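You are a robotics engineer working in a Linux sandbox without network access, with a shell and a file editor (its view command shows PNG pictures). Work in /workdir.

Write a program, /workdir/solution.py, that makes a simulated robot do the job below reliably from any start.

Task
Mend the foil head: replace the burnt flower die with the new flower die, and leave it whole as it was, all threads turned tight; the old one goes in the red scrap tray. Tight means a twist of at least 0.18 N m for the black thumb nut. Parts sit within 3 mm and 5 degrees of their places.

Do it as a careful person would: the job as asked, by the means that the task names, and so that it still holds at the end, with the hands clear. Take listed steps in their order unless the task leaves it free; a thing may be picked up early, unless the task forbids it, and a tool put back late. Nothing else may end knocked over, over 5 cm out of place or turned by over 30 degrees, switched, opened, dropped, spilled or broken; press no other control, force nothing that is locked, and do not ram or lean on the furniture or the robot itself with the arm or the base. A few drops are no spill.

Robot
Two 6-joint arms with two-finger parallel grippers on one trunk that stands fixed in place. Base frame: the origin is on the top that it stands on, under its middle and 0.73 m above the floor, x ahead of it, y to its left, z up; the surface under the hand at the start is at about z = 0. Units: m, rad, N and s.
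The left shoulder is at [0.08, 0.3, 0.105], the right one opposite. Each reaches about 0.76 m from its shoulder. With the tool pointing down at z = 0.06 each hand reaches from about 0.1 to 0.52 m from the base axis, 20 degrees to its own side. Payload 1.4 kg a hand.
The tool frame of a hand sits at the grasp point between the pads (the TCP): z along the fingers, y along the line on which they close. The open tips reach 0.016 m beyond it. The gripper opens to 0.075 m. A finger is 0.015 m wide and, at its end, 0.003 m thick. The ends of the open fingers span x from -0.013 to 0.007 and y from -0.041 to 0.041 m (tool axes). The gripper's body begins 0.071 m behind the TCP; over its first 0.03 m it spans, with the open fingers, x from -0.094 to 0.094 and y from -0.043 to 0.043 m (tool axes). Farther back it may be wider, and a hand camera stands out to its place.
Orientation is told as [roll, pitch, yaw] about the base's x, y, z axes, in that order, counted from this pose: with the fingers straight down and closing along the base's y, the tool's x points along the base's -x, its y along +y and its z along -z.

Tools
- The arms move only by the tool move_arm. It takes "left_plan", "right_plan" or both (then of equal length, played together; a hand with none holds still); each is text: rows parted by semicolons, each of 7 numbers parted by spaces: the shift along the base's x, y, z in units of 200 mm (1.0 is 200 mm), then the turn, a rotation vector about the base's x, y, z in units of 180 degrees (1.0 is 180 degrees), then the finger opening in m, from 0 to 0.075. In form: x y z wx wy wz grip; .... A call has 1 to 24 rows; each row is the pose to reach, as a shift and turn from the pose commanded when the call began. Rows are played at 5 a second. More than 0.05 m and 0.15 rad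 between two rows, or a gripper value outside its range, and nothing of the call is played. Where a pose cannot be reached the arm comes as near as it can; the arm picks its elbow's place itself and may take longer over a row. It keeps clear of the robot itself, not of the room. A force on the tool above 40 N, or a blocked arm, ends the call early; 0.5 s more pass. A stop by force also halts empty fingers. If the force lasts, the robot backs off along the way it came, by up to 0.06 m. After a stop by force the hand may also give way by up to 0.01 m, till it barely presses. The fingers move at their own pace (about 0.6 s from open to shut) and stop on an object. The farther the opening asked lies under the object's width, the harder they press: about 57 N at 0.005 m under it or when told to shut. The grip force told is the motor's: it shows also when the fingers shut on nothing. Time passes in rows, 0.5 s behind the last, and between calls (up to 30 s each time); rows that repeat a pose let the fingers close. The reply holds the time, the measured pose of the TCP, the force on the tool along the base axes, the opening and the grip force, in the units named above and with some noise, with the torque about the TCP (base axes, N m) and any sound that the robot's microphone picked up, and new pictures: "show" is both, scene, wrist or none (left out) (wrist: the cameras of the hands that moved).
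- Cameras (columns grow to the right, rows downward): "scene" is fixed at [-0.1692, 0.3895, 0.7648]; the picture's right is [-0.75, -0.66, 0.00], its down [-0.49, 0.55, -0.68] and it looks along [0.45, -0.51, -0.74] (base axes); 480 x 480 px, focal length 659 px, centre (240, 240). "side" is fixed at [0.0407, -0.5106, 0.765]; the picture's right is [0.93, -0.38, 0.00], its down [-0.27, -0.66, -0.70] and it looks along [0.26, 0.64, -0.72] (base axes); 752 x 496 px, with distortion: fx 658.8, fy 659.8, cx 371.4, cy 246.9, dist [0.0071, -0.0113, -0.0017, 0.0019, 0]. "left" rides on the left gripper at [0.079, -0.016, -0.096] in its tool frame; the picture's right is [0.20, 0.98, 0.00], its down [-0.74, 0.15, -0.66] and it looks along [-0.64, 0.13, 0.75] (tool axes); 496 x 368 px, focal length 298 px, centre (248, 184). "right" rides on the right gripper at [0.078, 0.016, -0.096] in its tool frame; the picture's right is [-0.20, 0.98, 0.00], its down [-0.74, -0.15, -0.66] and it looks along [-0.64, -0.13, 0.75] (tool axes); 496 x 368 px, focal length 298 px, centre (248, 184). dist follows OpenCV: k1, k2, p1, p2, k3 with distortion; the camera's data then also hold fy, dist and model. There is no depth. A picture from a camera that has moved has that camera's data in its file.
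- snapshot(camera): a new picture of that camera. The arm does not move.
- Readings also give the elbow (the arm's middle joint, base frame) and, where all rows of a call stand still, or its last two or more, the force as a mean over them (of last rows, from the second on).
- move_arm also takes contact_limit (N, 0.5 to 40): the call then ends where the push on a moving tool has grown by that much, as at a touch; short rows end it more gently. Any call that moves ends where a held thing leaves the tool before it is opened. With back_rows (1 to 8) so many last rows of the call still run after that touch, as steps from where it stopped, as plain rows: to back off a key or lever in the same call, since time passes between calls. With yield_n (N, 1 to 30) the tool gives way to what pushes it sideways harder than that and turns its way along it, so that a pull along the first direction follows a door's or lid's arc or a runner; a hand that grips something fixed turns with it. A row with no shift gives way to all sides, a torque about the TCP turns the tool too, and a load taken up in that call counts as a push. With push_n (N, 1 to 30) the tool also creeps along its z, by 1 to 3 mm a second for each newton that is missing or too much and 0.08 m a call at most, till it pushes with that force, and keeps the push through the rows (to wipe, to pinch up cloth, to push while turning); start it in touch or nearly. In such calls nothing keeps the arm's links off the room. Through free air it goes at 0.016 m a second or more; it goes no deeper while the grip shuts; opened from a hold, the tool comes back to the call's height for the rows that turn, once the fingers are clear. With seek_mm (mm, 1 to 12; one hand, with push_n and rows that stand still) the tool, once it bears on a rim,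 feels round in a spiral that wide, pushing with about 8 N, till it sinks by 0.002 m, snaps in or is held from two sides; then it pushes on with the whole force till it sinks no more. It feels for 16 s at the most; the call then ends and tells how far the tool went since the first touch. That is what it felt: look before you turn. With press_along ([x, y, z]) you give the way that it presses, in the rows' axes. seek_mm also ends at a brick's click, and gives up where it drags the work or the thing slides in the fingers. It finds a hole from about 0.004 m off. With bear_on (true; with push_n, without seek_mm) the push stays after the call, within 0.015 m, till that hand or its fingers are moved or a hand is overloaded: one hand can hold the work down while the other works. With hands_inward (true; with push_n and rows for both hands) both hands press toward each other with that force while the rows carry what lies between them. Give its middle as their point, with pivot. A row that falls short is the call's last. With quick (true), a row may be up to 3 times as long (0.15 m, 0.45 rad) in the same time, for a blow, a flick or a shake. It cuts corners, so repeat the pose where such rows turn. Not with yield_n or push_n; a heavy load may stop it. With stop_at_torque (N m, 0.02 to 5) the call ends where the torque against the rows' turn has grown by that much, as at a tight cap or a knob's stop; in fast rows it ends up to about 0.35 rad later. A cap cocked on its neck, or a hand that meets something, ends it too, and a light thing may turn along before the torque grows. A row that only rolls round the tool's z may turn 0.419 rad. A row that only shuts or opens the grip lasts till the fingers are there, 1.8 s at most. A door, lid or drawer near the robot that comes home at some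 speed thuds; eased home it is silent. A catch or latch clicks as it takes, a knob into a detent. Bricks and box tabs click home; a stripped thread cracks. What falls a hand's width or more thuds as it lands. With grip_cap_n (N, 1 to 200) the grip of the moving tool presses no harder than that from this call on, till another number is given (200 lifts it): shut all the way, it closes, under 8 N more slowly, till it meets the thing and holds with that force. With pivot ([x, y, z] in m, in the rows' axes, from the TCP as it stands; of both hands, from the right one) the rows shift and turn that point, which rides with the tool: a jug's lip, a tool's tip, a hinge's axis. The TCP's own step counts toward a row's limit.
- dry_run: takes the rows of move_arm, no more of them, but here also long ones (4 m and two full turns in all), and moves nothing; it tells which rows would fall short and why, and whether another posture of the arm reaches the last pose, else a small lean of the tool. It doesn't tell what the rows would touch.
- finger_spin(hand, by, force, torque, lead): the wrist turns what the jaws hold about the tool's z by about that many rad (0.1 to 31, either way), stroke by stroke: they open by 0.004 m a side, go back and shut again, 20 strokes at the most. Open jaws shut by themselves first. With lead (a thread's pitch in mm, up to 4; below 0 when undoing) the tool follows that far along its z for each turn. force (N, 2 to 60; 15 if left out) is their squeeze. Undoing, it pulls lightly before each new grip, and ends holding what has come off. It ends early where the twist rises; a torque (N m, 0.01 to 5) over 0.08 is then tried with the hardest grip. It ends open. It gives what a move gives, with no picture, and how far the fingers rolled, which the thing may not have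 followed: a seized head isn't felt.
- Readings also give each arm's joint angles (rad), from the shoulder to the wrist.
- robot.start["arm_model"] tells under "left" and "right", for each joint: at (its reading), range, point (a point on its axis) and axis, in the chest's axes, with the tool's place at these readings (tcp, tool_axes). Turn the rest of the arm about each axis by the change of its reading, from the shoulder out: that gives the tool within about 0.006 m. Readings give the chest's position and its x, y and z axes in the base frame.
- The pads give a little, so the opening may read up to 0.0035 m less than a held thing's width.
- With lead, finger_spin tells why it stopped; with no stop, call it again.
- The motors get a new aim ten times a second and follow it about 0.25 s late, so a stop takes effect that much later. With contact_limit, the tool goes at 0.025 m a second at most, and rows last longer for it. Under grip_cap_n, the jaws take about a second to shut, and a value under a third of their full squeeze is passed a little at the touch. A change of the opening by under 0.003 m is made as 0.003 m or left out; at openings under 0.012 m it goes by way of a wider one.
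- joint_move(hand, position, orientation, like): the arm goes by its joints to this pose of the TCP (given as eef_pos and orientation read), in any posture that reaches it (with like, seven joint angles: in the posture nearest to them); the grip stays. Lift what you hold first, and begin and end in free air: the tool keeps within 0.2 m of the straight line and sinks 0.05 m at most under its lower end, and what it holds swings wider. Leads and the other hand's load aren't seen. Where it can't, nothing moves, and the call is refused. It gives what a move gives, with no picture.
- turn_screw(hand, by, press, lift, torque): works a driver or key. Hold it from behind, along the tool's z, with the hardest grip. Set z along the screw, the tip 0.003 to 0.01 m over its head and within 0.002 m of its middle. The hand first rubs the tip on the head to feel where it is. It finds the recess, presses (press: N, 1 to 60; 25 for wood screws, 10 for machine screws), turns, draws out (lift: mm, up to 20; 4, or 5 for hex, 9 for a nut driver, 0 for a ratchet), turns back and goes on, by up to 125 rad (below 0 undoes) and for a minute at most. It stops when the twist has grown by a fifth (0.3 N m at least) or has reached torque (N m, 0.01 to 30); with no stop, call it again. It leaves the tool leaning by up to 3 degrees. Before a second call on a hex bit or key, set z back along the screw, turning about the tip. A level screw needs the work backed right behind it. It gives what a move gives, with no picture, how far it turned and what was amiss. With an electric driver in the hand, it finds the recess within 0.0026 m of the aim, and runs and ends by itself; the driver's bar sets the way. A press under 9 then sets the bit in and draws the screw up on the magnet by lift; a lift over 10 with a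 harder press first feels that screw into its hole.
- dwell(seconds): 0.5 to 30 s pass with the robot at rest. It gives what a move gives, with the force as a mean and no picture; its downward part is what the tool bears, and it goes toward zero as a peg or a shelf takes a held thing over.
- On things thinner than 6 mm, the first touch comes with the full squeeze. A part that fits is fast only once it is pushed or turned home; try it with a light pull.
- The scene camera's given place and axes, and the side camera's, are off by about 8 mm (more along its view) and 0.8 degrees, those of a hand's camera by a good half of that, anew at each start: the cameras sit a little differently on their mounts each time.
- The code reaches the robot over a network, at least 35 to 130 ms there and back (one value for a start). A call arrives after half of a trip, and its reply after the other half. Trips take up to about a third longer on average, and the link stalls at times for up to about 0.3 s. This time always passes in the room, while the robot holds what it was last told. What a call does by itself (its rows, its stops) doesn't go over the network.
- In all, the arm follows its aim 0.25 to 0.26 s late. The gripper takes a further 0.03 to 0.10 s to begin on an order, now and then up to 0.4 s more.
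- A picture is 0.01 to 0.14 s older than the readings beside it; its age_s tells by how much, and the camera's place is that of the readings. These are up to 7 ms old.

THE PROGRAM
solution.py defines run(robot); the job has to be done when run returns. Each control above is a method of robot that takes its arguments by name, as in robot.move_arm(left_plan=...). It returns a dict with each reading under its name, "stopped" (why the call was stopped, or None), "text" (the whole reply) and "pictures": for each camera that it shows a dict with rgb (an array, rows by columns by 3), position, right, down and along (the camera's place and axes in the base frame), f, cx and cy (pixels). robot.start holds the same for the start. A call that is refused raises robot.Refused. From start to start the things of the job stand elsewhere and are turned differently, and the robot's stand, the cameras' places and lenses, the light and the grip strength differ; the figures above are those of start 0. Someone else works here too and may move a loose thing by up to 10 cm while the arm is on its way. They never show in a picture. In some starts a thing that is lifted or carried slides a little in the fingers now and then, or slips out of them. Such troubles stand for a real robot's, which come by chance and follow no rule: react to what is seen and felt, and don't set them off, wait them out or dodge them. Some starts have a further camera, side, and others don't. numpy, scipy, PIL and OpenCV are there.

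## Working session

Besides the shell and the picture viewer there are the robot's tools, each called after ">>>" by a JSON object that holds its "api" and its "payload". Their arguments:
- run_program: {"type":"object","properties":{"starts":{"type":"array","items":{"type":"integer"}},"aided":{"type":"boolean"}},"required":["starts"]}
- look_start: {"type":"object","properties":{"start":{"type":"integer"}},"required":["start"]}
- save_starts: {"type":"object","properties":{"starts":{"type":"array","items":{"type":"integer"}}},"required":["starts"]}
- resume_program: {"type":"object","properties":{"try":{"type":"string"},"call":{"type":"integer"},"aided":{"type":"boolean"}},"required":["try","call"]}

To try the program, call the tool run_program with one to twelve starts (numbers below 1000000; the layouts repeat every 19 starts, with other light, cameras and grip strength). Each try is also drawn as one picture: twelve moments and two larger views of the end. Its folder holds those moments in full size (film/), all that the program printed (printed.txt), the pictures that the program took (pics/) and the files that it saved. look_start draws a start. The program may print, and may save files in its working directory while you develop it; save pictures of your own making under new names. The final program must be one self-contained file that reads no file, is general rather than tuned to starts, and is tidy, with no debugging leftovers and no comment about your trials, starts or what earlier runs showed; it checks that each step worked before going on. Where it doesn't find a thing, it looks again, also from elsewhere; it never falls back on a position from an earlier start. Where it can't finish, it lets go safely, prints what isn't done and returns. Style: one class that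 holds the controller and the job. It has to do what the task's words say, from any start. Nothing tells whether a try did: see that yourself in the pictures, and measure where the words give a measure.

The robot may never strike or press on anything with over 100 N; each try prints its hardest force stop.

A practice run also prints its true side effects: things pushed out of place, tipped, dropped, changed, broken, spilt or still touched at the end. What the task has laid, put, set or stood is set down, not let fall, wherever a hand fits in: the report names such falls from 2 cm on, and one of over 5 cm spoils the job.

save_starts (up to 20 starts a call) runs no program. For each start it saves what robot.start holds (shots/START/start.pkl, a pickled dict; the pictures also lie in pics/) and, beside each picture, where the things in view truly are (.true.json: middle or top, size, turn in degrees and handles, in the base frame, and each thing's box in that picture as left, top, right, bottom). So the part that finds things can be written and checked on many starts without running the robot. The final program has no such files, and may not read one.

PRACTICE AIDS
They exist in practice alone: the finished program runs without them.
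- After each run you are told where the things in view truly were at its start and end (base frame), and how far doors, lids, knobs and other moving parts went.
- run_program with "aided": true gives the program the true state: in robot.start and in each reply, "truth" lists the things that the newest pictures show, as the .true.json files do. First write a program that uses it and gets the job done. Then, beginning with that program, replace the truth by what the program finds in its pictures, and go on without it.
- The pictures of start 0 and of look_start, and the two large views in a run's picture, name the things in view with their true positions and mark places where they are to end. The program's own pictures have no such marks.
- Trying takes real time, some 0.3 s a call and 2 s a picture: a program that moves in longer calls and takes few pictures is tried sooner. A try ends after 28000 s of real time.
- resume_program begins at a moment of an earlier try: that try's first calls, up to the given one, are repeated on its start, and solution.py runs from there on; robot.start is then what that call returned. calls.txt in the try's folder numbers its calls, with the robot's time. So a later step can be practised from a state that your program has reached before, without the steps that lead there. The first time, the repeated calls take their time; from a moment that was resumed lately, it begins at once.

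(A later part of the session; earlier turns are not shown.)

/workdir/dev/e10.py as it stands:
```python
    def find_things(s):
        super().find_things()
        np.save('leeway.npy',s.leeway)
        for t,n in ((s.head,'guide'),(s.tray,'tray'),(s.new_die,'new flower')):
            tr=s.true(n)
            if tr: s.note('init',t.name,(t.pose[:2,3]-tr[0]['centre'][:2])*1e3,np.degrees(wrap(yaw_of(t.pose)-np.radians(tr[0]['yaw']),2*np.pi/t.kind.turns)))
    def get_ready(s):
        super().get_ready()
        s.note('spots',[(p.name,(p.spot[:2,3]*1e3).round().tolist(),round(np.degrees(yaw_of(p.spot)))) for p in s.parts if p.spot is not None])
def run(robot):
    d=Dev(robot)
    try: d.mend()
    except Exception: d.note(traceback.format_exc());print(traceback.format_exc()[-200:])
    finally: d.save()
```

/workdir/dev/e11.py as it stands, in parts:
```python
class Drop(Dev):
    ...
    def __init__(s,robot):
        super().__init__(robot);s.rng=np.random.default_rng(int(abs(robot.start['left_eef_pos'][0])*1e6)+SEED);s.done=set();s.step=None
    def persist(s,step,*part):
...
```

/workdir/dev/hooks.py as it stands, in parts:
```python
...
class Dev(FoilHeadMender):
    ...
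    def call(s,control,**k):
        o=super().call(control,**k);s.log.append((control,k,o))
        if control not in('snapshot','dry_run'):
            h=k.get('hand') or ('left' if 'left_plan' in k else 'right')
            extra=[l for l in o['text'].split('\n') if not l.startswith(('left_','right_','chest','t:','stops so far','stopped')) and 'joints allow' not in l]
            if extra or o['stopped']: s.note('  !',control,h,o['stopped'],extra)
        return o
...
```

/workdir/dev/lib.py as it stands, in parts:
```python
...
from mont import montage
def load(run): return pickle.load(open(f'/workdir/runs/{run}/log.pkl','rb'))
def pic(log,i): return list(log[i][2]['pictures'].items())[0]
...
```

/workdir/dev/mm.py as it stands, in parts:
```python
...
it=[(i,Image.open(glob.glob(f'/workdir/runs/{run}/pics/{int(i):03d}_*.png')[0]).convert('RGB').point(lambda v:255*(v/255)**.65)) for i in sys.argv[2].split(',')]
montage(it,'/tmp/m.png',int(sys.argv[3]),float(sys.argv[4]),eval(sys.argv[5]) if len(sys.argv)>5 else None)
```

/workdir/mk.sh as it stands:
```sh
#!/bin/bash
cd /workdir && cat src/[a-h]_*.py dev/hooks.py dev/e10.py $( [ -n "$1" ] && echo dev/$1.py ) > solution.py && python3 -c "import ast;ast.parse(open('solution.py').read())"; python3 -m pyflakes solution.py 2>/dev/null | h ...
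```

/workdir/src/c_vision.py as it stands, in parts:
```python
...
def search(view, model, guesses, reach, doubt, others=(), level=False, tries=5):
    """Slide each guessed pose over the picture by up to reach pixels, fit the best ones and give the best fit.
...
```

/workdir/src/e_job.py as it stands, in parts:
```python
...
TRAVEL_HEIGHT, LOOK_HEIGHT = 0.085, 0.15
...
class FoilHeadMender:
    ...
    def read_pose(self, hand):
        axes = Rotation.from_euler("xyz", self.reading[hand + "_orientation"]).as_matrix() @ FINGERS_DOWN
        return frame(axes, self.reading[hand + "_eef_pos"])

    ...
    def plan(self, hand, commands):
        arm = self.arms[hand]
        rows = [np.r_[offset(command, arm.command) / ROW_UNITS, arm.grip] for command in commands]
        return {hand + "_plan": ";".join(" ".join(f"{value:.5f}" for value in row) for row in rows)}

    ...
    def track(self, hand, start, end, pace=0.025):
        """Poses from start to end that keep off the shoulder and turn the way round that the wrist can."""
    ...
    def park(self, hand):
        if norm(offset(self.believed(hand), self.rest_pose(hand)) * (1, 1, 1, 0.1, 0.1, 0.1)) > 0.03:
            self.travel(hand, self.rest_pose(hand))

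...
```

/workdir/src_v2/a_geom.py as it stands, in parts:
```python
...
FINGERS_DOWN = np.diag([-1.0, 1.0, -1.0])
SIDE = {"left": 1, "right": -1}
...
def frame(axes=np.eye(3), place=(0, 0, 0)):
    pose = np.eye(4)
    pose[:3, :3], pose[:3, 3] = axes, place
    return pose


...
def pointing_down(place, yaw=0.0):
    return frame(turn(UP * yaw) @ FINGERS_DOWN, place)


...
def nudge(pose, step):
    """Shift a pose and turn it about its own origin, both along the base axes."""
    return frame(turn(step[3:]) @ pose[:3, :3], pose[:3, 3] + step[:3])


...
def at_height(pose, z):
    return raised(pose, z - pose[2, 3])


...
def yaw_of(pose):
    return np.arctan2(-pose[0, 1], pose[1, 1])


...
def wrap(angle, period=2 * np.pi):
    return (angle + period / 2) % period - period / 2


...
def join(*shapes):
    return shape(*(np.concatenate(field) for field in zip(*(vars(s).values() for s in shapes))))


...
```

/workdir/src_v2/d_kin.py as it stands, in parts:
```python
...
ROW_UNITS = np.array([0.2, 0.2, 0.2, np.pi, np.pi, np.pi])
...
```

View /workdir/runs/036_start84/film.png

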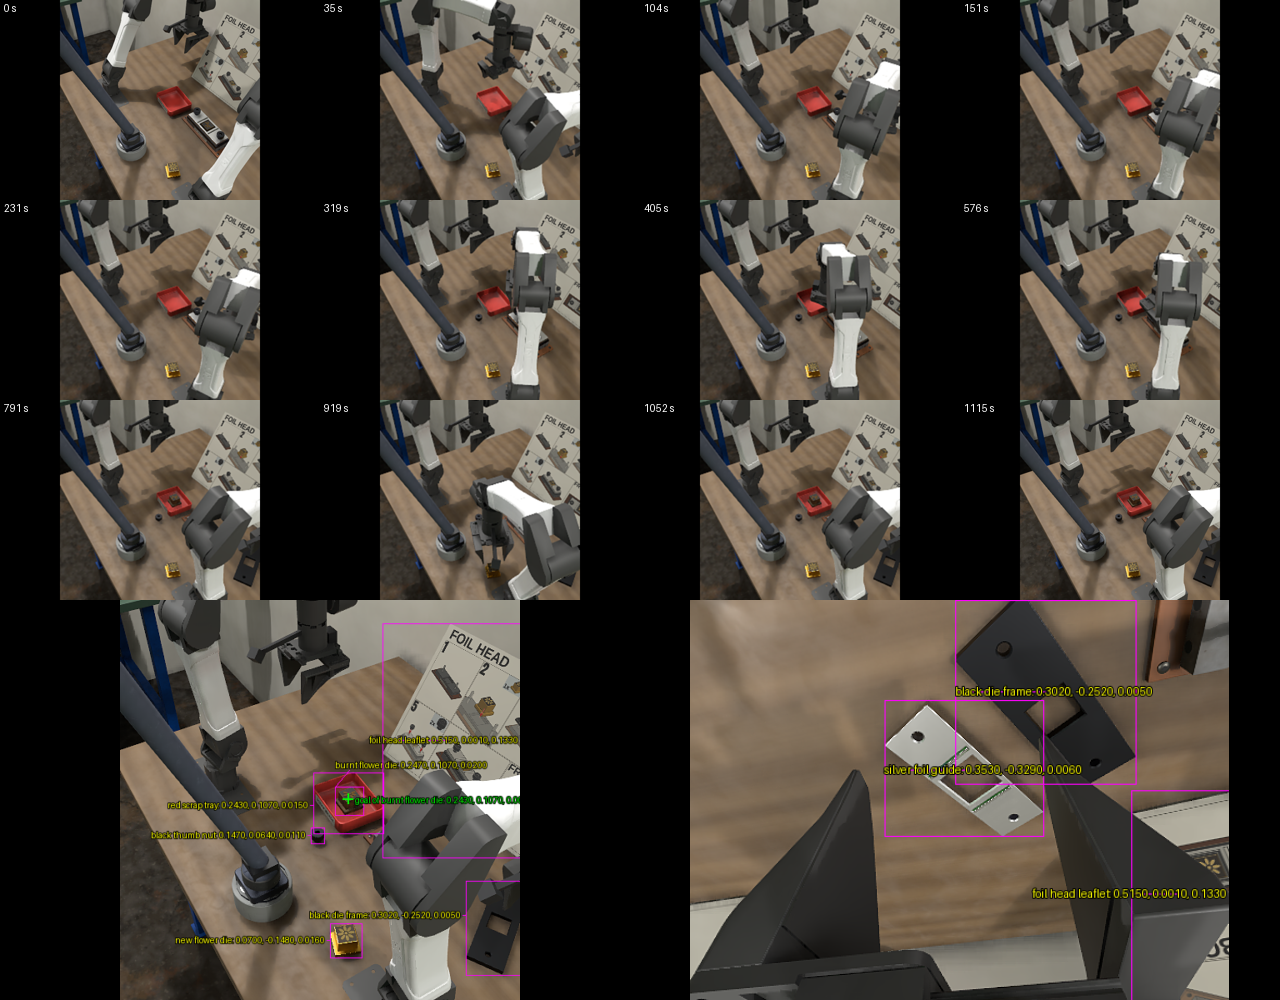

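```bash
cd /workdir; ls -d runs/*_start{8,27,46,65,4,23,42,61}; for r in $(ls -d runs/*_start{8,27,46,65}); do echo == $r; [ -f $r/notes.txt ] && grep -E "dry|part new|TROUBLE" $r/notes.txt | tail -22 | cut -c1-230; done 2>/dev/null | tail -60
```

```text
runs/015_start4
runs/017_start23
runs/018_start27
runs/021_start42
runs/023_start61
runs/023_start65
runs/024_start61
runs/024_start65
runs/029_start61
runs/030_start65
355 dry left 5 every row is in reach
359 dry left 2 every row is in reach
362 dry left 2 every row is in reach
386 dry right 3 every row is in reach
388 part new die 0.0406 0 0 288 [-12.3 2.8 -1.7 -0.5 -0.7 -2.9]
388 TROUBLE the new die is not where it was
410 part new die 0.711 0.711 0.507 291 [-2.0 -3.8 1.1 0.4 1.0 0.4]
412 part new die 0.72 0.72 0.417 281 [0.2 -0.6 0.0 0.7 1.1 0.0]
418 part new die 0.706 0.686 0.34 282 [-0.5 0.3 1.8 0.7 0.3 0.2]
423 dry left 4 every row is in reach
426 dry left 2 every row is in reach
432 part new die 0.786 0.786 0.702 295 [-0.5 3.0 1.6 -1.1 0.0 -0.1]
436 dry right 4 every row is in reach
439 part new die 0.664 0.664 0.786 325 [8.9 3.1 -0.9 0.3 -0.3 -0.3]
440 dry right 2 every row is in reach
442 part new die 0.707 0.707 0.759 326 [0.6 0.4 -0.7 -0.1 -0.4 -0.2]
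443 dry right 2 every row is in reach
447 part new die 0.73 0.73 0.666 326 [-1.0 -0.2 -0.4 -1.9 0.2 0.2]
490 dry right 3 every row is in reach
493 dry right 2 every row is in reach
496 dry right 2 every row is in reach
== runs/023_start65
== runs/024_start65
217 TROUBLE the foil guide slipped out of the fingers
279 dry right 2 every row is in reach
282 dry right 2 every row is in reach
292 dry left 5 every row is in reach
296 dry left 2 every row is in reach
299 dry left 2 every row is in reach
322 dry right 3 every row is in reach
324 part new die 0.65 0.65 325 [5.3 -0.5 0.2 0.2 0.3 1.0]
325 dry right 2 every row is in reach
327 part new die 0.643 0.643 326 [0.2 0.4 0.4 -1.5 1.3 0.3]
328 dry right 2 every row is in reach
332 part new die 0.599 0.599 305 [0.0 0.3 0.2 -1.7 0.6 -0.6]
335 TROUBLE the new die slipped out of the fingers
346 dry right 3 every row is in reach
348 part new die 0.651 0.651 325 [0.3 2.4 0.3 0.2 0.3 0.5]
349 dry right 2 every row is in reach
351 part new die 0.658 0.658 326 [0.0 0.4 -0.0 -1.3 1.1 0.2]
352 dry right 2 every row is in reach
356 part new die 0.617 0.617 326 [0.4 0.7 -0.6 -1.5 0.6 -0.7]
519 dry right 3 every row is in reach
522 dry right 2 every row is in reach
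525 dry right 2 every row is in reach
== runs/030_start65
149 dry right 4 right hand would fall short: row 3, 4 (row 3: joint 4 at its end (1 is at the shoulder); short by 0.017 m and 0.314 rad; another posture of the arm reaches the 
150 dry right 3 right hand would fall short: row 2 (row 2: joint 4 at its end (1 is at the shoulder); short by 0.012 m and 0.14 rad; another posture of the arm reaches the last
151 dry right 5 right hand would fall short: row 4, 5 (row 4: the arm would meet the robot's body; short by 0.02 m and 0.471 rad; another posture of the arm reaches the last po
152 dry right 4 right hand would fall short: row 3, 4 (row 3: joint 4 at its end (1 is at the shoulder); short by 0.017 m and 0.314 rad; another posture of the arm reaches the 
153 dry right 3 every row is in reach
157 dry right 2 right hand would fall short: row 1 (row 1: joint 4 at its end (1 is at the shoulder); short by 0.008 m and 0.384 rad; another posture of the arm reaches the las
158 dry right 2 every row is in reach
161 dry right 3 right hand would fall short: row 1, 2, 3 (row 1: joint 4 at its end (1 is at the shoulder); short by 0.013 m and 0.122 rad; another posture of the arm reaches t
162 dry right 2 right hand would fall short: row 1 (row 1: joint 4 at its end (1 is at the shoulder); short by 0.017 m and 0.175 rad; another posture of the arm reaches the las
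163 dry right 3 right hand would fall short: row 1, 2, 3 (row 1: joint 4 at its end (1 is at the shoulder); short by 0.013 m and 0.122 rad; another posture of the arm reaches t
164 dry right 2 every row is in reach
419 dry right 6 right hand would fall short: row 4, 5, 6 (row 4: joint 4 at its end (1 is at the shoulder); short by 0.002 m and 0.541 rad; another posture of the arm reaches t
420 dry right 3 every row is in reach
427 dry right 2 every row is in reachls: cannot access 'runs/*_start8': No such file or directory
ls: cannot access 'runs/*_start46': No such file or directory
```

```bash
cd /workdir; cat src/d_kin.py; diff <(sed -n '/def grasp_for/,/def close_on/p' dev/final_v1.py | head -40) <(sed -n '/def grasp_for/,/def drag_starts/p' src/g_hand.py); sed -n '/def reaches/,/def rest_pose/p' dev/final_v1.py
```

```text
# ---------------------------------------------------------------- the arm's geometry

JOINTS = [0, 1, 3, 4, 5, 6]
DEAD_BAND = np.array([7, 17, 17, 12, 13, 20]) * 1e-3       # rad by which friction holds each joint back
SAG = np.array([0, 30, -42, 48, 0, 0]) * 1e-3              # rad by which the links hang off their readings
JOINT_DOUBT = np.array([20, 20, 25, 35, 30, 50]) * 1e-3
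LOCAL_ERROR = np.diag(spread(1.0, 1.0, 0.3, 0.3) ** 2)
ROW_UNITS = np.array([0.2, 0.2, 0.2, np.pi, np.pi, np.pi])


def make_chain(start, hand):
    model = start["arm_model"][hand]
    chest = frame(np.array(start["chest axes"], float).T, start["chest position"])
    axes = np.array(model["axis"])[JOINTS] @ chest[:3, :3].T
    tool = frame(Rotation.from_matrix(np.array(model["tool_axes"]).T).as_matrix(), model["tcp"])
    return Record(rest=np.array(model["at"])[JOINTS], limits=np.array(model["range"])[JOINTS] + (0.04, -0.04),
                  points=apply(chest, np.array(model["point"])[JOINTS]), tool=chest @ tool,
                  axes=axes / norm(axes, axis=1, keepdims=True))


def forward(chain, joints):
    """The tool's pose and the Jacobian at these joint angles."""
    link, axes, points = np.eye(4), [], []
    for axis, point, angle in zip(chain.axes, chain.points, joints - chain.rest):
        axes.append(link[:3, :3] @ axis)
        points.append(apply(link, point))
        rotation = turn(axis * angle)
        link = link @ frame(rotation, point - rotation @ point)
    tool = link @ chain.tool
    return tool, np.vstack([np.cross(axes, tool[:3, 3] - np.array(points)).T, np.transpose(axes)])


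def solve(chain, pose):
    """Joint angles for a pose, or as near as the limits allow; the place goes before the direction."""
    joints, scale = chain.rest.copy(), np.array([1, 1, 1, 0.03, 0.03, 0.03])
    way = pose[:2, 3] - chain.points[0, :2]
    joints[0] = np.arctan2(way[1], way[0]) * chain.axes[0, 2]
    joints[5] = wrap(yaw_of(pose) - np.arctan2(way[1], way[0])) * chain.axes[5, 2]
    for _ in range(40):
        joints = np.clip(joints, *chain.limits.T)
        tool, jacobian = forward(chain, joints)
        miss, free = offset(pose, tool), np.ones(6)
        for _ in range(2):
            slope = jacobian * scale[:, None] * free
            step = np.linalg.solve(slope.T @ slope + 1e-6 * np.eye(6), slope.T @ (miss * scale))
            free = free * ~((joints <= chain.limits[:, 0]) & (step < 0) | (joints >= chain.limits[:, 1]) & (step > 0))
        if abs(step).max() < 2e-4:
            break
        joints = joints + step * min(1, 0.3 / abs(step).max())
    return Record(joints=joints, jacobian=jacobian, tool=tool, short=norm(miss[:3]), lean=norm(miss[3:]))


def shiver(jacobian):
    """The tool's step when all joints turn by their dead band, in the senses that move the tool least."""
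    steps = [jacobian @ (DEAD_BAND * (1, *signs)) for signs in itertools.product((1, -1), repeat=5)]
    return min(steps, key=lambda step: norm(step * (1, 1, 1, 0.15, 0.15, 0.15)))


2,5c2,6
<         """The best tool pose to grip a part from. A part that has fallen over is taken leaning towards its axis."""
<         sort, options = part.kind, []
<         body = gripper_points(self.opening_for(part))
<         for i, lean in itertools.product(range(sort.turns), np.linspace(-MOST_LEAN, MOST_LEAN, 5)):
---
>         """Open the fingers for a part and give the tool pose to grip it from, leaning towards its axis."""
>         sort, seated, options = part.kind, part.where == "head", []
>         openings = (self.opening_for(part), 2 * sort.half[1] + 0.01)
>         failed = [grasp for mishaps, grasp in part.tried.items() if mishaps < self.mishaps]
>         for i, lean, tight in itertools.product(range(sort.turns), np.linspace(-MOST_LEAN, MOST_LEAN, 5), (0, 1)):
7c8
<             if abs(across[2]) > 0.75:
---
>             if abs(across[2]) > (0.75 if sort.falls else 0.45):
14,16c15,16
<             lift = max(0, -self.clearance(apply(grasp, body), 3 * MM, part))
<             crowding = self.crowding(apply(grasp, body))
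<             cost = (abs(self.roll_of(hand, grasp)) + 4 * abs(across[2]) + 300 * lift + 30 * crowding
---
>             lift, crowding = self.room_for(grasp, np.linspace(openings[tight], sort.width, 1 if seated else 3), part)
>             cost = (abs(self.roll_of(hand, grasp)) + 4 * abs(across[2]) + 300 * lift + 30 * crowding + 0.8 * tight
18,21c18,22
<                     + (sort.turns == 2 and part.gripped not in (None, i)))
<             if crowding < 0.045 and lift < 9 * MM:
<                 options.append((cost, len(options), i, raised(grasp, lift)))
<         for _, _, i, grasp in sorted(options):
---
>                     + (sort.turns == 2 and part.gripped not in (None, i))
>                     + 3 * sum(norm(offset(grasp, other)[3:]) < 0.25 for other in failed))
>             if crowding < 0.04 and lift < (9 if sort.falls else 6) * MM:
>                 options.append((cost, len(options), i, openings[tight], raised(grasp, lift)))
>         for _, _, i, opening, grasp in sorted(options):
23c24,28
<                 part.gripped = i if part.where == "head" else part.gripped
---
>                 if seated:
>                     part.gripped = i
>                 elif not self.lies_flat(part.pose):
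>                     part.tried[self.mishaps] = grasp
>                 self.set_grip(hand, opening)
25c30,33
<         raise RuntimeError(f"the {part.name} lies where the {hand} hand cannot grip it")
---
>         if not seated:
>             part.where = "lost"
>             self.drag_out(hand, part)
>         raise RuntimeError(f"the {part.name} lay where the {hand} hand could not grip it")
27c35,36
<     def close_on(self, hand, part):
---
>     @staticmethod
>     def drag_starts(part, way):
    def reaches(self, hand, pose):
        """Whether the arm can come down to this pose, as its geometry and, near its body, the robot itself tell."""
        command, posture = self.command_for(hand, pose)
        if posture.short > MM or posture.lean > 0.06 or abs(self.roll_of(hand, pose)) > MOST_ROLL:
            return False
        if min(self.radius(hand, pose), norm(pose[:2, 3])) > 0.21:
            return True
        above = at_height(command, TRAVEL_HEIGHT)
        way = self.track(hand, at_height(self.read_pose(hand), TRAVEL_HEIGHT), above)[::-5][::-1] + [command]
        text = self.call("dry_run", **self.plan(hand, way))["text"]
        short = re.search(r"fall short: row ([\d, ]+)", text)
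        return not short or max(map(int, re.findall(r"\d+", short[1]))) < len(way) - 1

    @staticmethod
    def rest_pose(hand, yaw=0.0):
```

```bash
cd /workdir; python3 - <<'EOF'
import pickle,numpy as np,re
exec(''.join(open(f'src/{n}').read() for n in ['a_geom.py','b_models.py','c_vision.py','d_kin.py']))
for run,rng in (('036_start84',(313,330)),('036_start80',(305,335)),('024_start65',(322,329))):
    log=pickle.load(open(f'runs/{run}/log.pkl','rb'))
    print('==',run)
    for n in range(*rng):
        c,k,o=log[n]
        if c=='dry_run':
            h='left' if 'left_plan' in k else 'right'
            r=[x for x in log[:n] if h+'_eef_pos' in x[2]][-1][2]
            T=frame(Rotation.from_euler('xyz',r[h+'_orientation']).as_matrix()@FINGERS_DOWN,r[h+'_eef_pos'])
            row=np.array(k[h+'_plan'].split(';')[-1].split(),float)[:6]*ROW_UNITS
            P=nudge(T,row)
            sh=np.array([.08,.3 if h=='left' else -.3])
            b=np.arctan2(*(P[:2,3]-sh)[::-1])
            print(n,(P[:3,3]*1e3).round(),'r %.0f'%(1e3*np.linalg.norm(P[:2,3]-sh)),'roll %.0f'%np.degrees(wrap(yaw_of(P)-b)),'z',P[:3,2].round(2),o['text'][:330].replace('right hand would fall short','').replace("the arm would meet the robot's body",'BODY'))
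EOF
```

```text
== 036_start84
313 [  84. -153.   28.] r 147 roll 73 z [ 0.03 -0.03 -1.  ] : row 4 (row 4: BODY; short by 0.016 m and 0.0 rad; no clear posture reaches the last pose from here; it does with the tool turned by [-0.244, 0.087, 0.0] rad about the base axes)
314 [  77. -156.   25.] r 144 roll -110 z [-0.01 -0.04 -1.  ] : row 4 (row 4: BODY; short by 0.045 m and 0.0 rad; no clear posture reaches the last pose from here)
315 [  84. -153.   28.] r 147 roll 73 z [ 0.03 -0.03 -1.  ] : row 4 (row 4: BODY; short by 0.016 m and 0.0 rad; no clear posture reaches the last pose from here; it does with the tool turned by [-0.244, 0.087, 0.0] rad about the base axes)
316 [  77. -156.   25.] r 144 roll -110 z [-0.01 -0.04 -1.  ] : row 4 (row 4: BODY; short by 0.045 m and 0.0 rad; no clear posture reaches the last pose from here)
317 [  78. -155.   26.] r 145 roll -109 z [ 0.31 -0.15 -0.94] : row 4 (row 4: BODY; short by 0.038 m and 0.0 rad; no clear posture reaches the last pose from here)
318 [  78. -155.   26.] r 145 roll -109 z [ 0.31 -0.15 -0.94] : row 4 (row 4: BODY; short by 0.038 m and 0.0 rad; no clear posture reaches the last pose from here)
319 [  61. -177.   19.] r 124 roll -50 z [ 0.01 -0.05 -1.  ] : row 2 (row 2: BODY; short by 0.054 m and 0.0 rad; no clear posture reaches the last pose from here)
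320 [  61. -177.   19.] r 124 roll -50 z [ 0.01 -0.05 -1.  ] : row 2 (row 2: BODY; short by 0.054 m and 0.0 rad; no clear posture reaches the last pose from here)
321 [  75. -180.   19.] r 120 roll 69 z [ 0.03 -0.03 -1.  ] : row 4 (row 4: BODY; short by 0.055 m and 0.0 rad; no clear posture reaches the last pose from here)
322 [ 103. -173.   20.] r 129 roll 59 z [ 0.02 -0.03 -1.  ] : row 3 (row 3: BODY; short by 0.055 m and 0.0 rad; no clear posture reaches the last pose from here)
323 [  61. -177.   19.] r 124 roll -50 z [ 0.01 -0.05 -1.  ] : row 2 (row 2: BODY; short by 0.054 m and 0.0 rad; no clear posture reaches the last pose from here)
324 [  99. -135.   21.] r 166 roll -35 z [ 0.   -0.05 -1.  ] every row is in reach
325 [  66. -171.   20.] r 130 roll -47 z [ 0.01 -0.05 -1.  ] : row 2 (row 2: BODY; short by 0.052 m and 0.0 rad; no clear posture reaches the last pose from here; it does with the tool turned by [-0.262, -0.017, 0.0] rad about the base axes)
326 [  59. -164.   18.] r 138 roll 108 z [ 0.03 -0.02 -1.  ] : row 5 (row 5: BODY; short by 0.055 m and 0.0 rad; no clear posture reaches the last pose from here)
327 [  57. -153.   19.] r 149 roll 85 z [ 0.03 -0.02 -1.  ] : row 4 (row 4: BODY; short by 0.047 m and 0.0 rad; no clear posture reaches the last pose from here; it does with the tool turned by [-0.349, -0.401, 0.0] rad about the base axes)
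328 [  93. -126.   20.] r 174 roll 76 z [ 0.02 -0.03 -1.  ] every row is in reach
329 [  77. -172.   19.] r 128 roll 70 z [ 0.03 -0.03 -1.  ] : row 4 (row 4: BODY; short by 0.055 m and 0.0 rad; no clear posture reaches the last pose from here)
== 036_start80
306 [145.  -4.  35.] r 310 roll 58 z [-0.3   0.2  -0.93] left hand would fall short: row 4 (row 4: joint 4 at its end (1 is at the shoulder); short by 0.005 m and 0.017 rad; another posture of the arm reaches the last pose)
307 [145.  -4.  35.] r 310 roll 58 z [-0.3   0.2  -0.93] left hand would fall short: row 4 (row 4: joint 4 at its end (1 is at the shoulder); short by 0.005 m and 0.017 rad; another posture of the arm reaches the last pose)
318 [144.   5.  33.] r 302 roll 61 z [-0.31  0.19 -0.93] every row is in reach
334 [144.   7.  33.] r 300 roll 61 z [-0.31  0.19 -0.93] every row is in reach
== 024_start65
322 [  75. -151.   28.] r 150 roll -22 z [ 0.01 -0.03 -1.  ] every row is in reach
325 [  79. -152.   28.] r 148 roll -20 z [ 0.   -0.03 -1.  ] every row is in reach
328 [  80. -154.   27.] r 146 roll -18 z [ 0.01 -0.04 -1.  ] every row is in reach
```

```bash
cd /workdir; python3 - <<'EOF'
import numpy as np,cv2
ims=[]
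for s in (84,80,81,78,75,85):
    L=np.load(f'runs/036_start{s}/leeway.npy')
    im=np.zeros(L.shape+(3,),np.uint8)
    im[...,1]=np.clip(L/0.1*200+55,0,255)*(L>0);im[...,2]=np.clip(-L/0.1*200+55,0,255)*(L<0)
    for x,y in ((0,0),(.08,.3),(.08,-.3)):
        cv2.circle(im,(int(y/.004+165),int(x/.004+10)),3,(255,255,255),-1)
    for x,y in ((.07,-.148),(.121,-.015)):
        cv2.circle(im,(int(y/.004+165),int(x/.004+10)),3,(0,255,255),-1)
    im=cv2.resize(im[::-1,::-1],None,fx=2,fy=2,interpolation=cv2.INTER_NEAREST)
    cv2.putText(im,str(s),(5,20),0,.7,(255,255,255),2);ims.append(im)
cv2.imwrite('/tmp/m.png',np.vstack([np.hstack(ims[i:i+2]) for i in (0,2,4)]))
EOF
```

```text
(no output)
```

View /tmp/m.png

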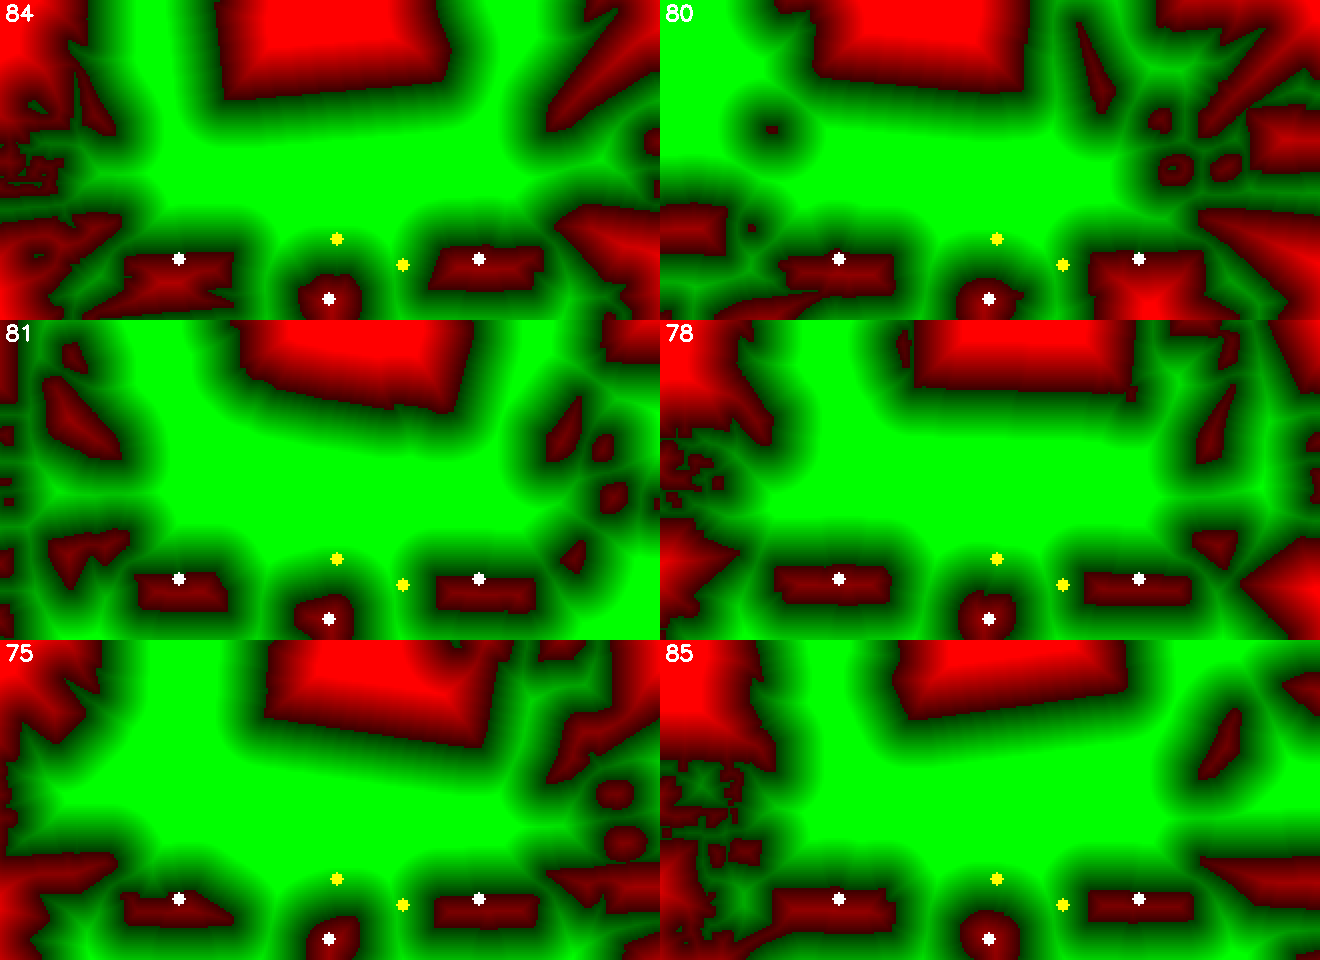

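```bash
cd /workdir; cat > dev/e17.py <<'EOF'
def run(robot):
    d=Dev(robot);out=open('map.txt','w')
    for h in SIDE: d.park(h)
    def tryit(h,P):
        way=d.track(h,at_height(d.read_pose(h),TRAVEL_HEIGHT),at_height(P,TRAVEL_HEIGHT))[::-5][::-1]+[P]
        t=robot.dry_run(**d.plan(h,way))['text']
        if 'every row' in t: return '   .  '
        m=re.search(r"fall short: row ([\d, ]+)",t);last=max(map(int,re.findall(r'\d+',m[1])))
        s=re.search(r'short by ([\d.]+) m and ([\d.]+)',t)
        return ('%s%s%2d/%-2d'%('B' if 'body' in t else 'J','l' if last==len(way) else 'e',float(s[1])*1e3,np.degrees(float(s[2]))))[:7]
    for bearing in (95,45):
      for z in (0.028,0.036):
        print('bearing',bearing,'z',z,file=out)
        for r in (.12,.13,.135,.14,.145,.15,.16):
            b=np.radians(bearing)
            print(r,*[tryit('right',pointing_down((.08+r*np.cos(b),-.3+r*np.sin(b),z),b+np.radians(roll))).ljust(7) for roll in range(-90,91,15)],file=out,flush=True)
    print('left',file=out)
    for y in (-.1,-.13,-.15,-.17):
        P=lambda roll:pointing_down((.07,y,.028),-np.pi/2+np.radians(roll))
        print(y,*[tryit('left',P(roll)).ljust(7) for roll in range(-90,91,15)],file=out,flush=True)
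    print('post',file=out)
    for x in (.09,.1,.11,.12,.13):
        P=lambda roll:pointing_down((x,-.015,.028),-np.pi/2+np.radians(roll))
        print(x,*[tryit('left',P(roll)).ljust(7) for roll in range(-90,91,15)],file=out,flush=True)
EOF
./mk.sh e17
```

```text
(no output)
```

>>> {"api": "run_program", "payload": {"starts": [8], "aided": true}}

```text
start 8: the program ran to its end; ended at 28 s after 483 calls; force stops 0; side effects: none; picture: runs/037_start8/film.png
truly, at the start (base frame, m): new flower die middle [0.07, -0.148, 0.016], turned -111.0 degrees; black die frame middle [0.26, -0.08, 0.029], turned -90.0 degrees; silver foil guide middle [0.26, -0.08, 0.04], turned -90.0 degrees; black thumb nut middle [0.26, -0.016, 0.055], turned -90.0 degrees; black thumb nut middle [0.26, -0.144, 0.055], turned -90.0 degrees; burnt flower die middle [0.26, -0.08, 0.032], turned -90.0 degrees; scrap top [0.243, 0.107, 0.004], turned -95.0 degrees; red scrap tray middle [0.243, 0.107, 0.015], turned -95.0 degrees; foil head leaflet middle [0.515, 0.001, 0.133], turned -85.0 degrees; white mouth seal middle [0.3, -0.645, 0.006], turned 90.0 degrees; orange shoulder ring middle [0.205, -0.665, 0.007], turned 90.0 degrees
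truly, at the end (base frame, m): new flower die middle [0.07, -0.148, 0.016], turned -111.0 degrees; black die frame middle [0.26, -0.08, 0.029], turned -90.0 degrees; silver foil guide middle [0.26, -0.08, 0.04], turned -90.0 degrees; black thumb nut middle [0.26, -0.016, 0.055], turned -90.0 degrees; black thumb nut middle [0.26, -0.144, 0.055], turned -90.0 degrees; burnt flower die middle [0.26, -0.08, 0.032], turned -90.0 degrees; scrap top [0.243, 0.107, 0.004], turned -95.0 degrees; red scrap tray middle [0.243, 0.107, 0.015], turned -95.0 degrees; white mouth seal middle [0.3, -0.645, 0.006], turned 90.0 degrees; orange shoulder ring middle [0.205, -0.665, 0.007], turned 90.0 degrees; silvered glass liner middle [0.315, -0.74, 0.078], turned 90.0 degrees; foil head leaflet middle [0.515, 0.001, 0.133], turned -85.0 degrees; black liner cushion middle [0.205, -0.755, 0.01], turned 90.0 degrees
```

```bash
cd /workdir; cat runs/037_start8/map.txt
```

```text
bearing 95 z 0.028
0.12 Bl67/2  Bl43/2  Bl48/0  Bl 6/0  Bl 9/2  Bl20/6  Bl26/10 Bl72/30 Bl46/0  Bl47/0  Bl47/0  Bl41/30 Bl47/30
0.13 Bl51/0  Bl48/0  Bl48/0  Bl47/0  Bl125/3 Bl117/3 Bl81/30 Bl44/0  Bl46/0  Bl47/0  Bl46/0  Bl46/0  Bl38/25
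0.135 Bl48/0  Bl48/0  Bl48/0     .    Bl117/2 Bl106/3 Bl63/22 Bl40/0  Bl45/0  Bl47/0  Bl46/0  Bl46/0  Bl20/13
0.14 Bl48/0  Bl48/0  Bl48/0     .       .    Bl22/0  Bl43/0  Bl35/0  Bl 4/0  Bl47/0  Bl46/0  Bl46/0  Bl20/13
0.145 Bl48/0  Bl48/0  Bl20/0     .       .    Bl13/0  Bl39/0  Bl31/0     .    Bl47/0  Bl46/0  Bl46/0  Bl19/12
0.15 Bl48/0  Bl48/0     .       .       .       .    Bl33/0  Bl25/0     .    Bl20/0  Bl46/0  Bl46/0  Bl18/12
0.16 Bl18/0  Bl 6/0     .       .       .       .    Bl12/0     .       .       .    Bl11/0  Bl27/0  Jl20/12
bearing 95 z 0.036
0.12 Bl67/2  Bl43/2  Bl41/0  Bl 6/0  Bl 9/2  Bl20/6  Bl26/10 Bl72/30 Bl38/0  Bl39/0  Bl39/0  Bl41/30 Bl47/30
0.13 Bl51/0  Bl41/0  Bl41/0  Bl40/0  Bl125/3 Bl117/3 Bl81/30 Bl35/0  Bl38/0  Bl39/0  Bl38/0  Bl38/0  Bl38/25
0.135 Bl41/0  Bl41/0  Bl41/0     .    Bl117/2 Bl106/3 Bl63/22 Bl31/0  Bl36/0  Bl39/0  Bl38/0  Bl38/0  Bl20/13
0.14 Bl41/0  Bl41/0  Bl41/0     .       .    Bl15/0  Bl35/0  Bl26/0     .    Bl39/0  Bl38/0  Bl38/0  Bl20/13
0.145 Bl41/0  Bl41/0  Bl 8/0     .       .    Bl 6/0  Bl31/0  Bl22/0     .    Bl39/0  Bl38/0  Bl38/0  Bl19/12
0.15 Bl41/0  Bl41/0     .       .       .       .    Bl25/0  Bl16/0     .    Bl14/0  Bl38/0  Bl38/0  Bl18/12
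0.16 Bl 9/0     .       .       .       .       .       .       .       .       .       .    Bl20/0  Jl20/12
bearing 45 z 0.028
0.12    .       .       .       .       .    Bl27/0  Bl51/0  Bl44/0  Bl25/0     .       .       .    Bl10/0 
0.13    .       .       .       .       .    Bl 7/0  Bl41/0  Bl36/0     .       .       .       .       .   
0.135    .       .       .       .       .       .    Bl37/0  Bl29/0     .       .       .       .       .   
0.14    .       .       .       .       .       .    Bl30/0  Bl19/0     .       .       .       .       .   
0.145    .       .       .       .       .       .    Bl16/0  Bl 4/0     .       .       .       .       .   
0.15    .       .       .       .       .       .       .       .       .       .       .       .       .   
0.16    .       .       .       .       .       .       .       .       .       .       .       .       .   
bearing 45 z 0.036
0.12    .       .       .       .       .    Bl21/0  Bl43/0  Bl38/0  Bl17/0     .       .       .       .   
0.13    .       .       .       .       .    Bl 3/0  Bl34/0  Bl28/0     .       .       .       .       .   
0.135    .       .       .       .       .       .    Bl29/0  Bl22/0     .       .       .       .       .   
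0.14    .       .       .       .       .       .    Bl23/0  Bl11/0     .       .       .       .       .   
0.145    .       .       .       .       .       .    Bl12/0     .       .       .       .       .       .   
0.15    .       .       .       .       .       .       .       .       .       .       .       .       .   
0.16    .       .       .       .       .       .       .       .       .       .       .       .       .   
left
-0.1 Bl98/37    .       .       .       .       .       .       .       .       .       .       .       .   
-0.13    .    Bl 7/0  Bl15/0  Bl 8/0     .    Jl 3/0  Jl 3/0  Jl53/0  Bl 7/0  Bl13/0  Bl 9/0     .       .   
-0.15 Bl44/0  Bl46/0  Jl 6/2  Jl16/4  Jl23/4  Jl23/4  Jl24/4  Jl21/2  Jl19/2  Jl11/0  Jl 5/0  Bl45/0  Bl45/0 
-0.17 Bl45/0  Jl20/6  Jl31/8  Jl38/10 Jl43/10 Jl46/8  Jl46/8  Jl45/6  Jl39/4  Jl33/2  Jl25/0  Jl15/0  Bl45/0 
post
0.09 Bl19/8  Bl39/17 Bl54/21 Bl51/0  Bl38/0  Bl37/0  Bl37/0  Bl37/0     .       .    Bl38/0  Bl52/0     .   
0.1 Bl45/0  Bl19/8  Bl40/15 Bl38/0  Bl19/0  Bl 6/0  Bl 5/0     .       .       .    Bl 9/0  Bl23/0     .   
0.11 Bl15/0  Bl49/0  Bl15/6  Bl32/0     .       .       .       .       .       .       .       .       .   
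0.12    .    Bl24/0  Bl38/0  Bl10/0     .       .       .       .       .       .       .       .       .   
0.13    .    Bl13/0  Bl22/0     .       .       .       .       .       .       .       .       .       .   
```

```bash
cd /workdir; sed -n 22,40p runs/036_start80/notes.txt | cut -c1-200; echo; grep -B10 -A6 TROUBLE runs/036_start75/notes.txt | cut -c1-200; echo; grep -B12 -A10 "does not sit" runs/036_start77/notes.txt | cut -c1-200
```

```text
29 spots [('die frame', [190.0, 160.0], 90), ('foil guide', [300.0, 20.0], 90), ('first thumb nut', [220.0, 20.0], 90), ('second thumb nut', [200.0, -40.0], 90)]
30 travel right [250.0 -330.0 150.0] top 150 miss [3.0 -2.0 1.7 -0.1 -0.6 -0.2]
32 travel left [297.9 165.6 104.0] top 148 miss [0.0 0.8 1.0 0.0 0.1 0.1]
33 head left 0.731 889 [-0.9 2.1 -0.2 -0.9 -0.5 -0.1]
34 travel left [297.9 165.6 104.0] top 104 miss [1.2 0.8 1.3 -0.3 -0.1 0.8]
35 head left 0.739 868 [-2.5 -0.0 1.8 -0.4 -0.3 -0.3]
36 travel left [297.9 165.6 104.0] top 104 miss [1.1 0.1 1.0 -0.0 -0.1 -0.5]
37 head left 0.731 920 [-0.1 -0.0 -0.3 -0.1 -0.2 -0.0]
38 travel left [297.9 165.6 104.0] top 104 miss [2.7 -1.3 1.9 -0.4 -0.6 -0.5]
39 head left 0.74 442 [-1.5 1.8 -1.1 -1.3 -0.2 0.2]
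41 TROUBLE something is in the way of the left hand
45 travel left [297.9 165.6 104.0] top 104 miss [1.2 -0.8 2.3 -0.1 -0.3 0.8]
46 head left 0.737 906 [-0.3 -0.2 -0.1 -0.1 -0.0 -0.3]
47 travel left [297.9 165.6 104.0] top 104 miss [-0.1 -0.8 1.0 -0.1 -0.1 0.7]
48 head left 0.737 869 [-0.5 -0.3 0.6 0.0 -0.3 0.1]
49 travel left [297.9 165.6 104.0] top 104 miss [0.6 0.5 1.2 0.0 -0.1 -0.5]
50 head left 0.731 916 [0.3 0.4 -0.2 -0.1 -0.0 0.2]
51 travel left [297.9 165.6 104.0] top 104 miss [2.7 -2.1 1.9 -0.5 -0.4 -0.7]
52 head left 0.722 444 [-0.2 0.6 -0.3 -0.8 -0.0 0.1]

126 part first thumb nut 0.781 0.781 124 [-1.9 -1.4 0.5 -0.6 0.4 -0.8]
127 travel right [250.0 -330.0 150.0] top 150 miss [-0.3 2.0 1.1 0.7 0.2 -0.4]
129 travel left [256.8 78.4 104.0] top 150 miss [-1.1 -0.2 -0.1 0.2 0.4 0.2]
130 head left 0.695 1014 [0.4 1.7 0.5 0.3 0.0 0.2]
131 travel left [256.8 78.4 104.0] top 104 miss [2.7 -1.2 0.6 -0.3 -0.4 0.9]
132 head left 0.725 673 [-2.0 0.1 -0.9 0.5 0.0 -0.1]
133 travel left [256.8 78.4 104.0] top 104 miss [-0.4 -1.1 -0.9 0.2 0.4 -0.4]
134 head left 0.686 1012 [-0.3 0.4 0.6 0.2 0.1 0.0]
135 travel left [256.8 78.4 104.0] top 105 miss [1.4 -2.3 1.5 -0.3 -0.6 -0.5]
136 head left 0.725 856 [0.1 2.1 -0.0 0.3 -0.5 -0.1]
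138 TROUBLE something is in the way of the left hand
143 travel left [256.8 78.4 104.0] top 104 miss [-0.2 -0.0 -1.2 0.1 0.3 0.7]
144 head left 0.7 992 [-0.7 -0.7 0.0 0.1 0.0 -0.2]
145 travel left [256.8 78.4 104.0] top 105 miss [1.5 -1.5 2.0 -0.5 -0.5 0.8]
146 head left 0.718 656 [-0.2 0.1 -0.3 0.2 -0.1 0.1]
147 travel left [256.8 78.4 104.0] top 104 miss [-0.4 -0.9 -0.4 0.2 0.4 -0.4]
148 head left 0.696 1019 [0.8 0.7 -0.1 0.0 0.1 0.2]

427 hold foil guide 0.639 252 [0.3 0.1 0.3 -0.7 0.6 -0.1] [0.9 0.1 19.7]
429 travel right [311.7 -23.9 92.2] top 94.8 miss [1.4 -0.2 -1.1 -0.1 -0.7 -0.5]
430 hold foil guide 0.689 251 [0.1 0.0 -0.0 -0.3 -0.1 -0.1] [1.0 0.2 19.7]
431 settle right [0.3 0.7 0.9 0.0 0.4 0.1]
432 hold foil guide 0.675 250 [-0.1 0.0 -0.0 -0.2 0.0 0.0] [0.9 0.2 19.7]
432    truth []
433 pressed 0 51.8 [-0.1 -0.1 -1.4]
434 pressed 0 38.4 [0.2 0.0 -2.5]
435 pressed 0 34.9 [1.2 0.3 -0.2]
440 head right 0.563 696 [0.7 -0.8 3.9 -1.3 2.5 -0.0]
440 seated foil guide 0.647 [-0.9 -2.6 4.4 -1.3 0.3 -0.3]
440    truth []
440 TROUBLE the foil guide does not sit in its place
444 travel right [291.5 -46.8 120.0] top 120 miss [-4.5 -3.9 2.6 -0.2 0.6 -0.2]
446 travel right [322.8 -53.7 120.0] top 120 miss [-0.2 -0.2 1.3 0.0 -0.5 0.3]
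448 travel right [281.9 -16.3 120.0] top 120 miss [-1.7 -0.4 0.7 1.2 -0.2 -0.5]
449 head right 0.617 720 [3.3 2.0 -1.7 -0.8 1.3 -0.2]
449 head right 0.592 692 [-0.6 -0.0 -1.6 0.6 -0.6 -0.2]
449 head right 0.617 793 [3.8 -2.3 -0.1 0.9 1.6 0.3]
449 examined foil guide 2481 33 0.815 3 [311.8 -24.9 33.3] 0.925
449 ridges [np.float64(0.84), np.float64(0.87), np.float64(0.66)]
449    truth []
451 travel right [268.2 -201.1 79.5] top 119 miss [0.7 0.6 -2.5 0.3 -0.1 -0.2]
```

```bash
cd /workdir; python3 - <<'EOF'
import pickle,numpy as np,re
for run,rng in (('036_start80',(38,43)),('036_start80',(51,58)),('036_start75',(135,140)),('036_start75',(149,155))):
    log=pickle.load(open(f'runs/{run}/log.pkl','rb'))
    print('==',run)
    for n in range(*rng):
        c,k,o=log[n]
        if c=='move_arm':
            h='left' if 'left_plan' in k else 'right'
            print(n,h,(np.array(o[h+'_eef_pos'])*1e3).round(1),o[h+'_orientation'],o[h+'_wrist_force'],o[h+'_finger_gap'],o[h+'_joint angles'],len(k[h+'_plan'].split(';')),(np.array(k[h+'_plan'].split(';')[-1].split(),float)[:3]*200).round(1),o['stopped'],[l for l in o['text'].split('\n') if not l.startswith(('left_','right_','chest','t:'))])
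        else: print(n,c)
EOF
sed -n 40,48p runs/036_start80/notes.txt; grep -h "settle" runs/036_start*/notes.txt | awk '{gsub(/[\[\]]/,"");m=sqrt($4*$4+$5*$5+$6*$6); print int(m)}' | sort -n | uniq -c
```

```text
== 036_start80
38 left [312.6 172.7 101.9] [-0.094, 0.068, -1.939] [-0.6, 0.5, -1.1] 0.0449 [0.641, 0.173, 0.0, 1.747, 1.33, 1.611, -1.293] 15 [ 1.5  3.6 -1.8] None ["left joints allow a turn about the tool's z of: [0.698, -3.491]"]
39 snapshot
40 left [309.2 175.9  84.3] [-0.101, 0.088, -1.953] [-1.0, -1.7, 11.2] 0.0447 [0.649, 0.176, 0.0, 1.82, 1.267, 1.627, -1.295] 5 [  0.5  -0.4 -34.3] None ["left joints allow a turn about the tool's z of: [0.698, -3.491]"]
41 left [309.4 175.9  84.1] [-0.093, 0.087, -1.946] [-2.8, -0.7, 9.6] 0.0447 [0.649, 0.171, 0.0, 1.826, 1.258, 1.628, -1.29] 23 [ 0.  0. -0.] None ["left joints allow a turn about the tool's z of: [0.698, -3.491]"]
42 left [310.6 175.8 104.5] [-0.089, 0.087, -1.948] [-1.2, 0.2, -0.7] 0.0449 [0.649, 0.161, 0.0, 1.758, 1.335, 1.63, -1.292] 4 [-5.9  4.5 36.7] None ["left joints allow a turn about the tool's z of: [0.698, -3.491]"]
== 036_start80
51 left [314.  172.4 103. ] [-0.096, 0.077, -1.937] [2.3, -0.9, 0.7] 0.0449 [0.642, 0.183, 0.0, 1.733, 1.34, 1.618, -1.288] 15 [ 2.6  2.5 -0.9] None ["left joints allow a turn about the tool's z of: [0.698, -3.491]"]
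52 snapshot
53 left [313.1 172.9  67.9] [-0.101, 0.077, -1.951] [-0.5, 0.1, -0.2] 0.0449 [0.644, 0.202, 0.0, 1.85, 1.206, 1.618, -1.3] 5 [ -0.7   0.6 -35.2] None ["left joints allow a turn about the tool's z of: [0.698, -3.491]"]
54 left [313.6 172.2  66.2] [-0.098, 0.077, -1.953] [-1.3, 1.3, -1.6] 0.0449 [0.646, 0.206, 0.0, 1.854, 1.197, 1.62, -1.302] 23 [-0. -0. -0.] None ["left joints allow a turn about the tool's z of: [0.698, -3.491]"]
55 left [316.1 170.8  69.6] [-0.087, 0.072, -1.951] [1.1, -1.0, -0.1] 0.0449 [0.642, 0.202, 0.0, 1.841, 1.201, 1.616, -1.304] 23 [ 1.1 -0.7  1.6] None ["left joints allow a turn about the tool's z of: [0.698, -3.491]"]
56 left [317.1 170.3  69.5] [-0.084, 0.072, -1.953] [1.7, -1.1, 0.4] 0.0246 [0.642, 0.202, 0.0, 1.843, 1.196, 1.618, -1.306] 2 [0. 0. 0.] None ["left joints allow a turn about the tool's z of: [0.698, -3.491]"]
57 left [312.6 165.9  66.1] [0.103, -0.019, 0.89] [3.2, -1.8, 3.0] 0.0245 [0.37, 0.206, 0.0, 1.834, 1.194, 1.621, 1.264] 24 [-4.6 -3.1 -4.9] None ["left joints allow a turn about the tool's z of: [3.491, -0.698]"]
== 036_start75
135 left [246.7  71.6 102.2] [0.054, -0.084, -2.252] [0.3, 0.4, -0.9] 0.0448 [0.991, 0.065, 0.0, 1.84, 1.161, 1.508, -1.255] 15 [-2.7  0.3 -0.8] None ["left joints allow a turn about the tool's z of: [0.698, -3.491]"]
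136 snapshot
137 left [244.3  75.9  83.6] [0.051, -0.075, -2.251] [-1.1, -0.6, 11.5] 0.0448 [0.995, 0.061, 0.0, 1.918, 1.093, 1.515, -1.253] 5 [ -0.   -2.1 -35.2] None ["left joints allow a turn about the tool's z of: [0.698, -3.491]"]
138 left [244.5  75.9  83.3] [0.058, -0.071, -2.25] [-4.2, 2.4, 9.3] 0.0448 [0.997, 0.056, 0.0, 1.925, 1.082, 1.52, -1.25] 23 [-0.  0.  0.] None ["left joints allow a turn about the tool's z of: [0.698, -3.491]"]
139 left [245.1  75.9 103.3] [0.066, -0.073, -2.25] [0.2, 0.5, -1.0] 0.0448 [0.997, 0.04, 0.0, 1.862, 1.154, 1.522, -1.25] 4 [-3.6  8.8 35.8] None ["left joints allow a turn about the tool's z of: [0.698, -3.491]"]
== 036_start75
149 left [246.3  69.8 102. ] [0.051, -0.089, -2.248] [0.9, -0.3, 0.0] 0.0448 [0.993, 0.072, 0.0, 1.831, 1.164, 1.503, -1.25] 15 [-3.4 -1.6 -0.3] None ["left joints allow a turn about the tool's z of: [0.698, -3.491]"]
150 snapshot
151 left [246.1  70.4  69.3] [0.053, -0.087, -2.264] [-1.0, 2.3, -0.5] 0.0448 [0.993, 0.086, 0.0, 1.946, 1.033, 1.503, -1.265] 5 [  0.3  -0.4 -35.2] None ["left joints allow a turn about the tool's z of: [0.698, -3.491]"]
152 left [247.6  68.3  68.1] [0.06, -0.089, -2.264] [0.0, 0.5, -1.7] 0.0448 [0.993, 0.091, 0.0, 1.948, 1.019, 1.503, -1.264] 23 [ 0. -0.  0.] None ["left joints allow a turn about the tool's z of: [0.698, -3.491]"]
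153 left [248.9  66.7  68.5] [0.068, -0.091, -2.265] [0.4, -1.0, -0.2] 0.0248 [0.993, 0.091, 0.0, 1.948, 1.012, 1.504, -1.265] 2 [0. 0. 0.] None ["left joints allow a turn about the tool's z of: [0.698, -3.491]"]
154 left [254.5  70.2  72.3] [-0.099, 0.023, 0.572] [2.6, -3.7, 0.7] 0.0244 [0.7, 0.086, 0.0, 1.955, 1.012, 1.52, 1.276] 24 [8.7 6.1 5.5] None ["left joints allow a turn about the tool's z of: [3.491, -0.698]"]
52 head left 0.722 444 [-0.2 0.6 -0.3 -0.8 -0.0 0.1]
54 settle left [-2.2 1.3 -3.2 0.4 0.4 -0.2]
55 settle left [0.3 -0.1 0.2 -0.1 -0.0 -0.1]
56 closed first thumb nut 24.6
62 closed first thumb nut 24.8
68 closed first thumb nut 24.4
74 closed first thumb nut 24.8
80 closed first thumb nut 24.5
86 closed first thumb nut 24.6
    101 0
    152 1
     56 2
     11 3
      6 4
      1 5
```

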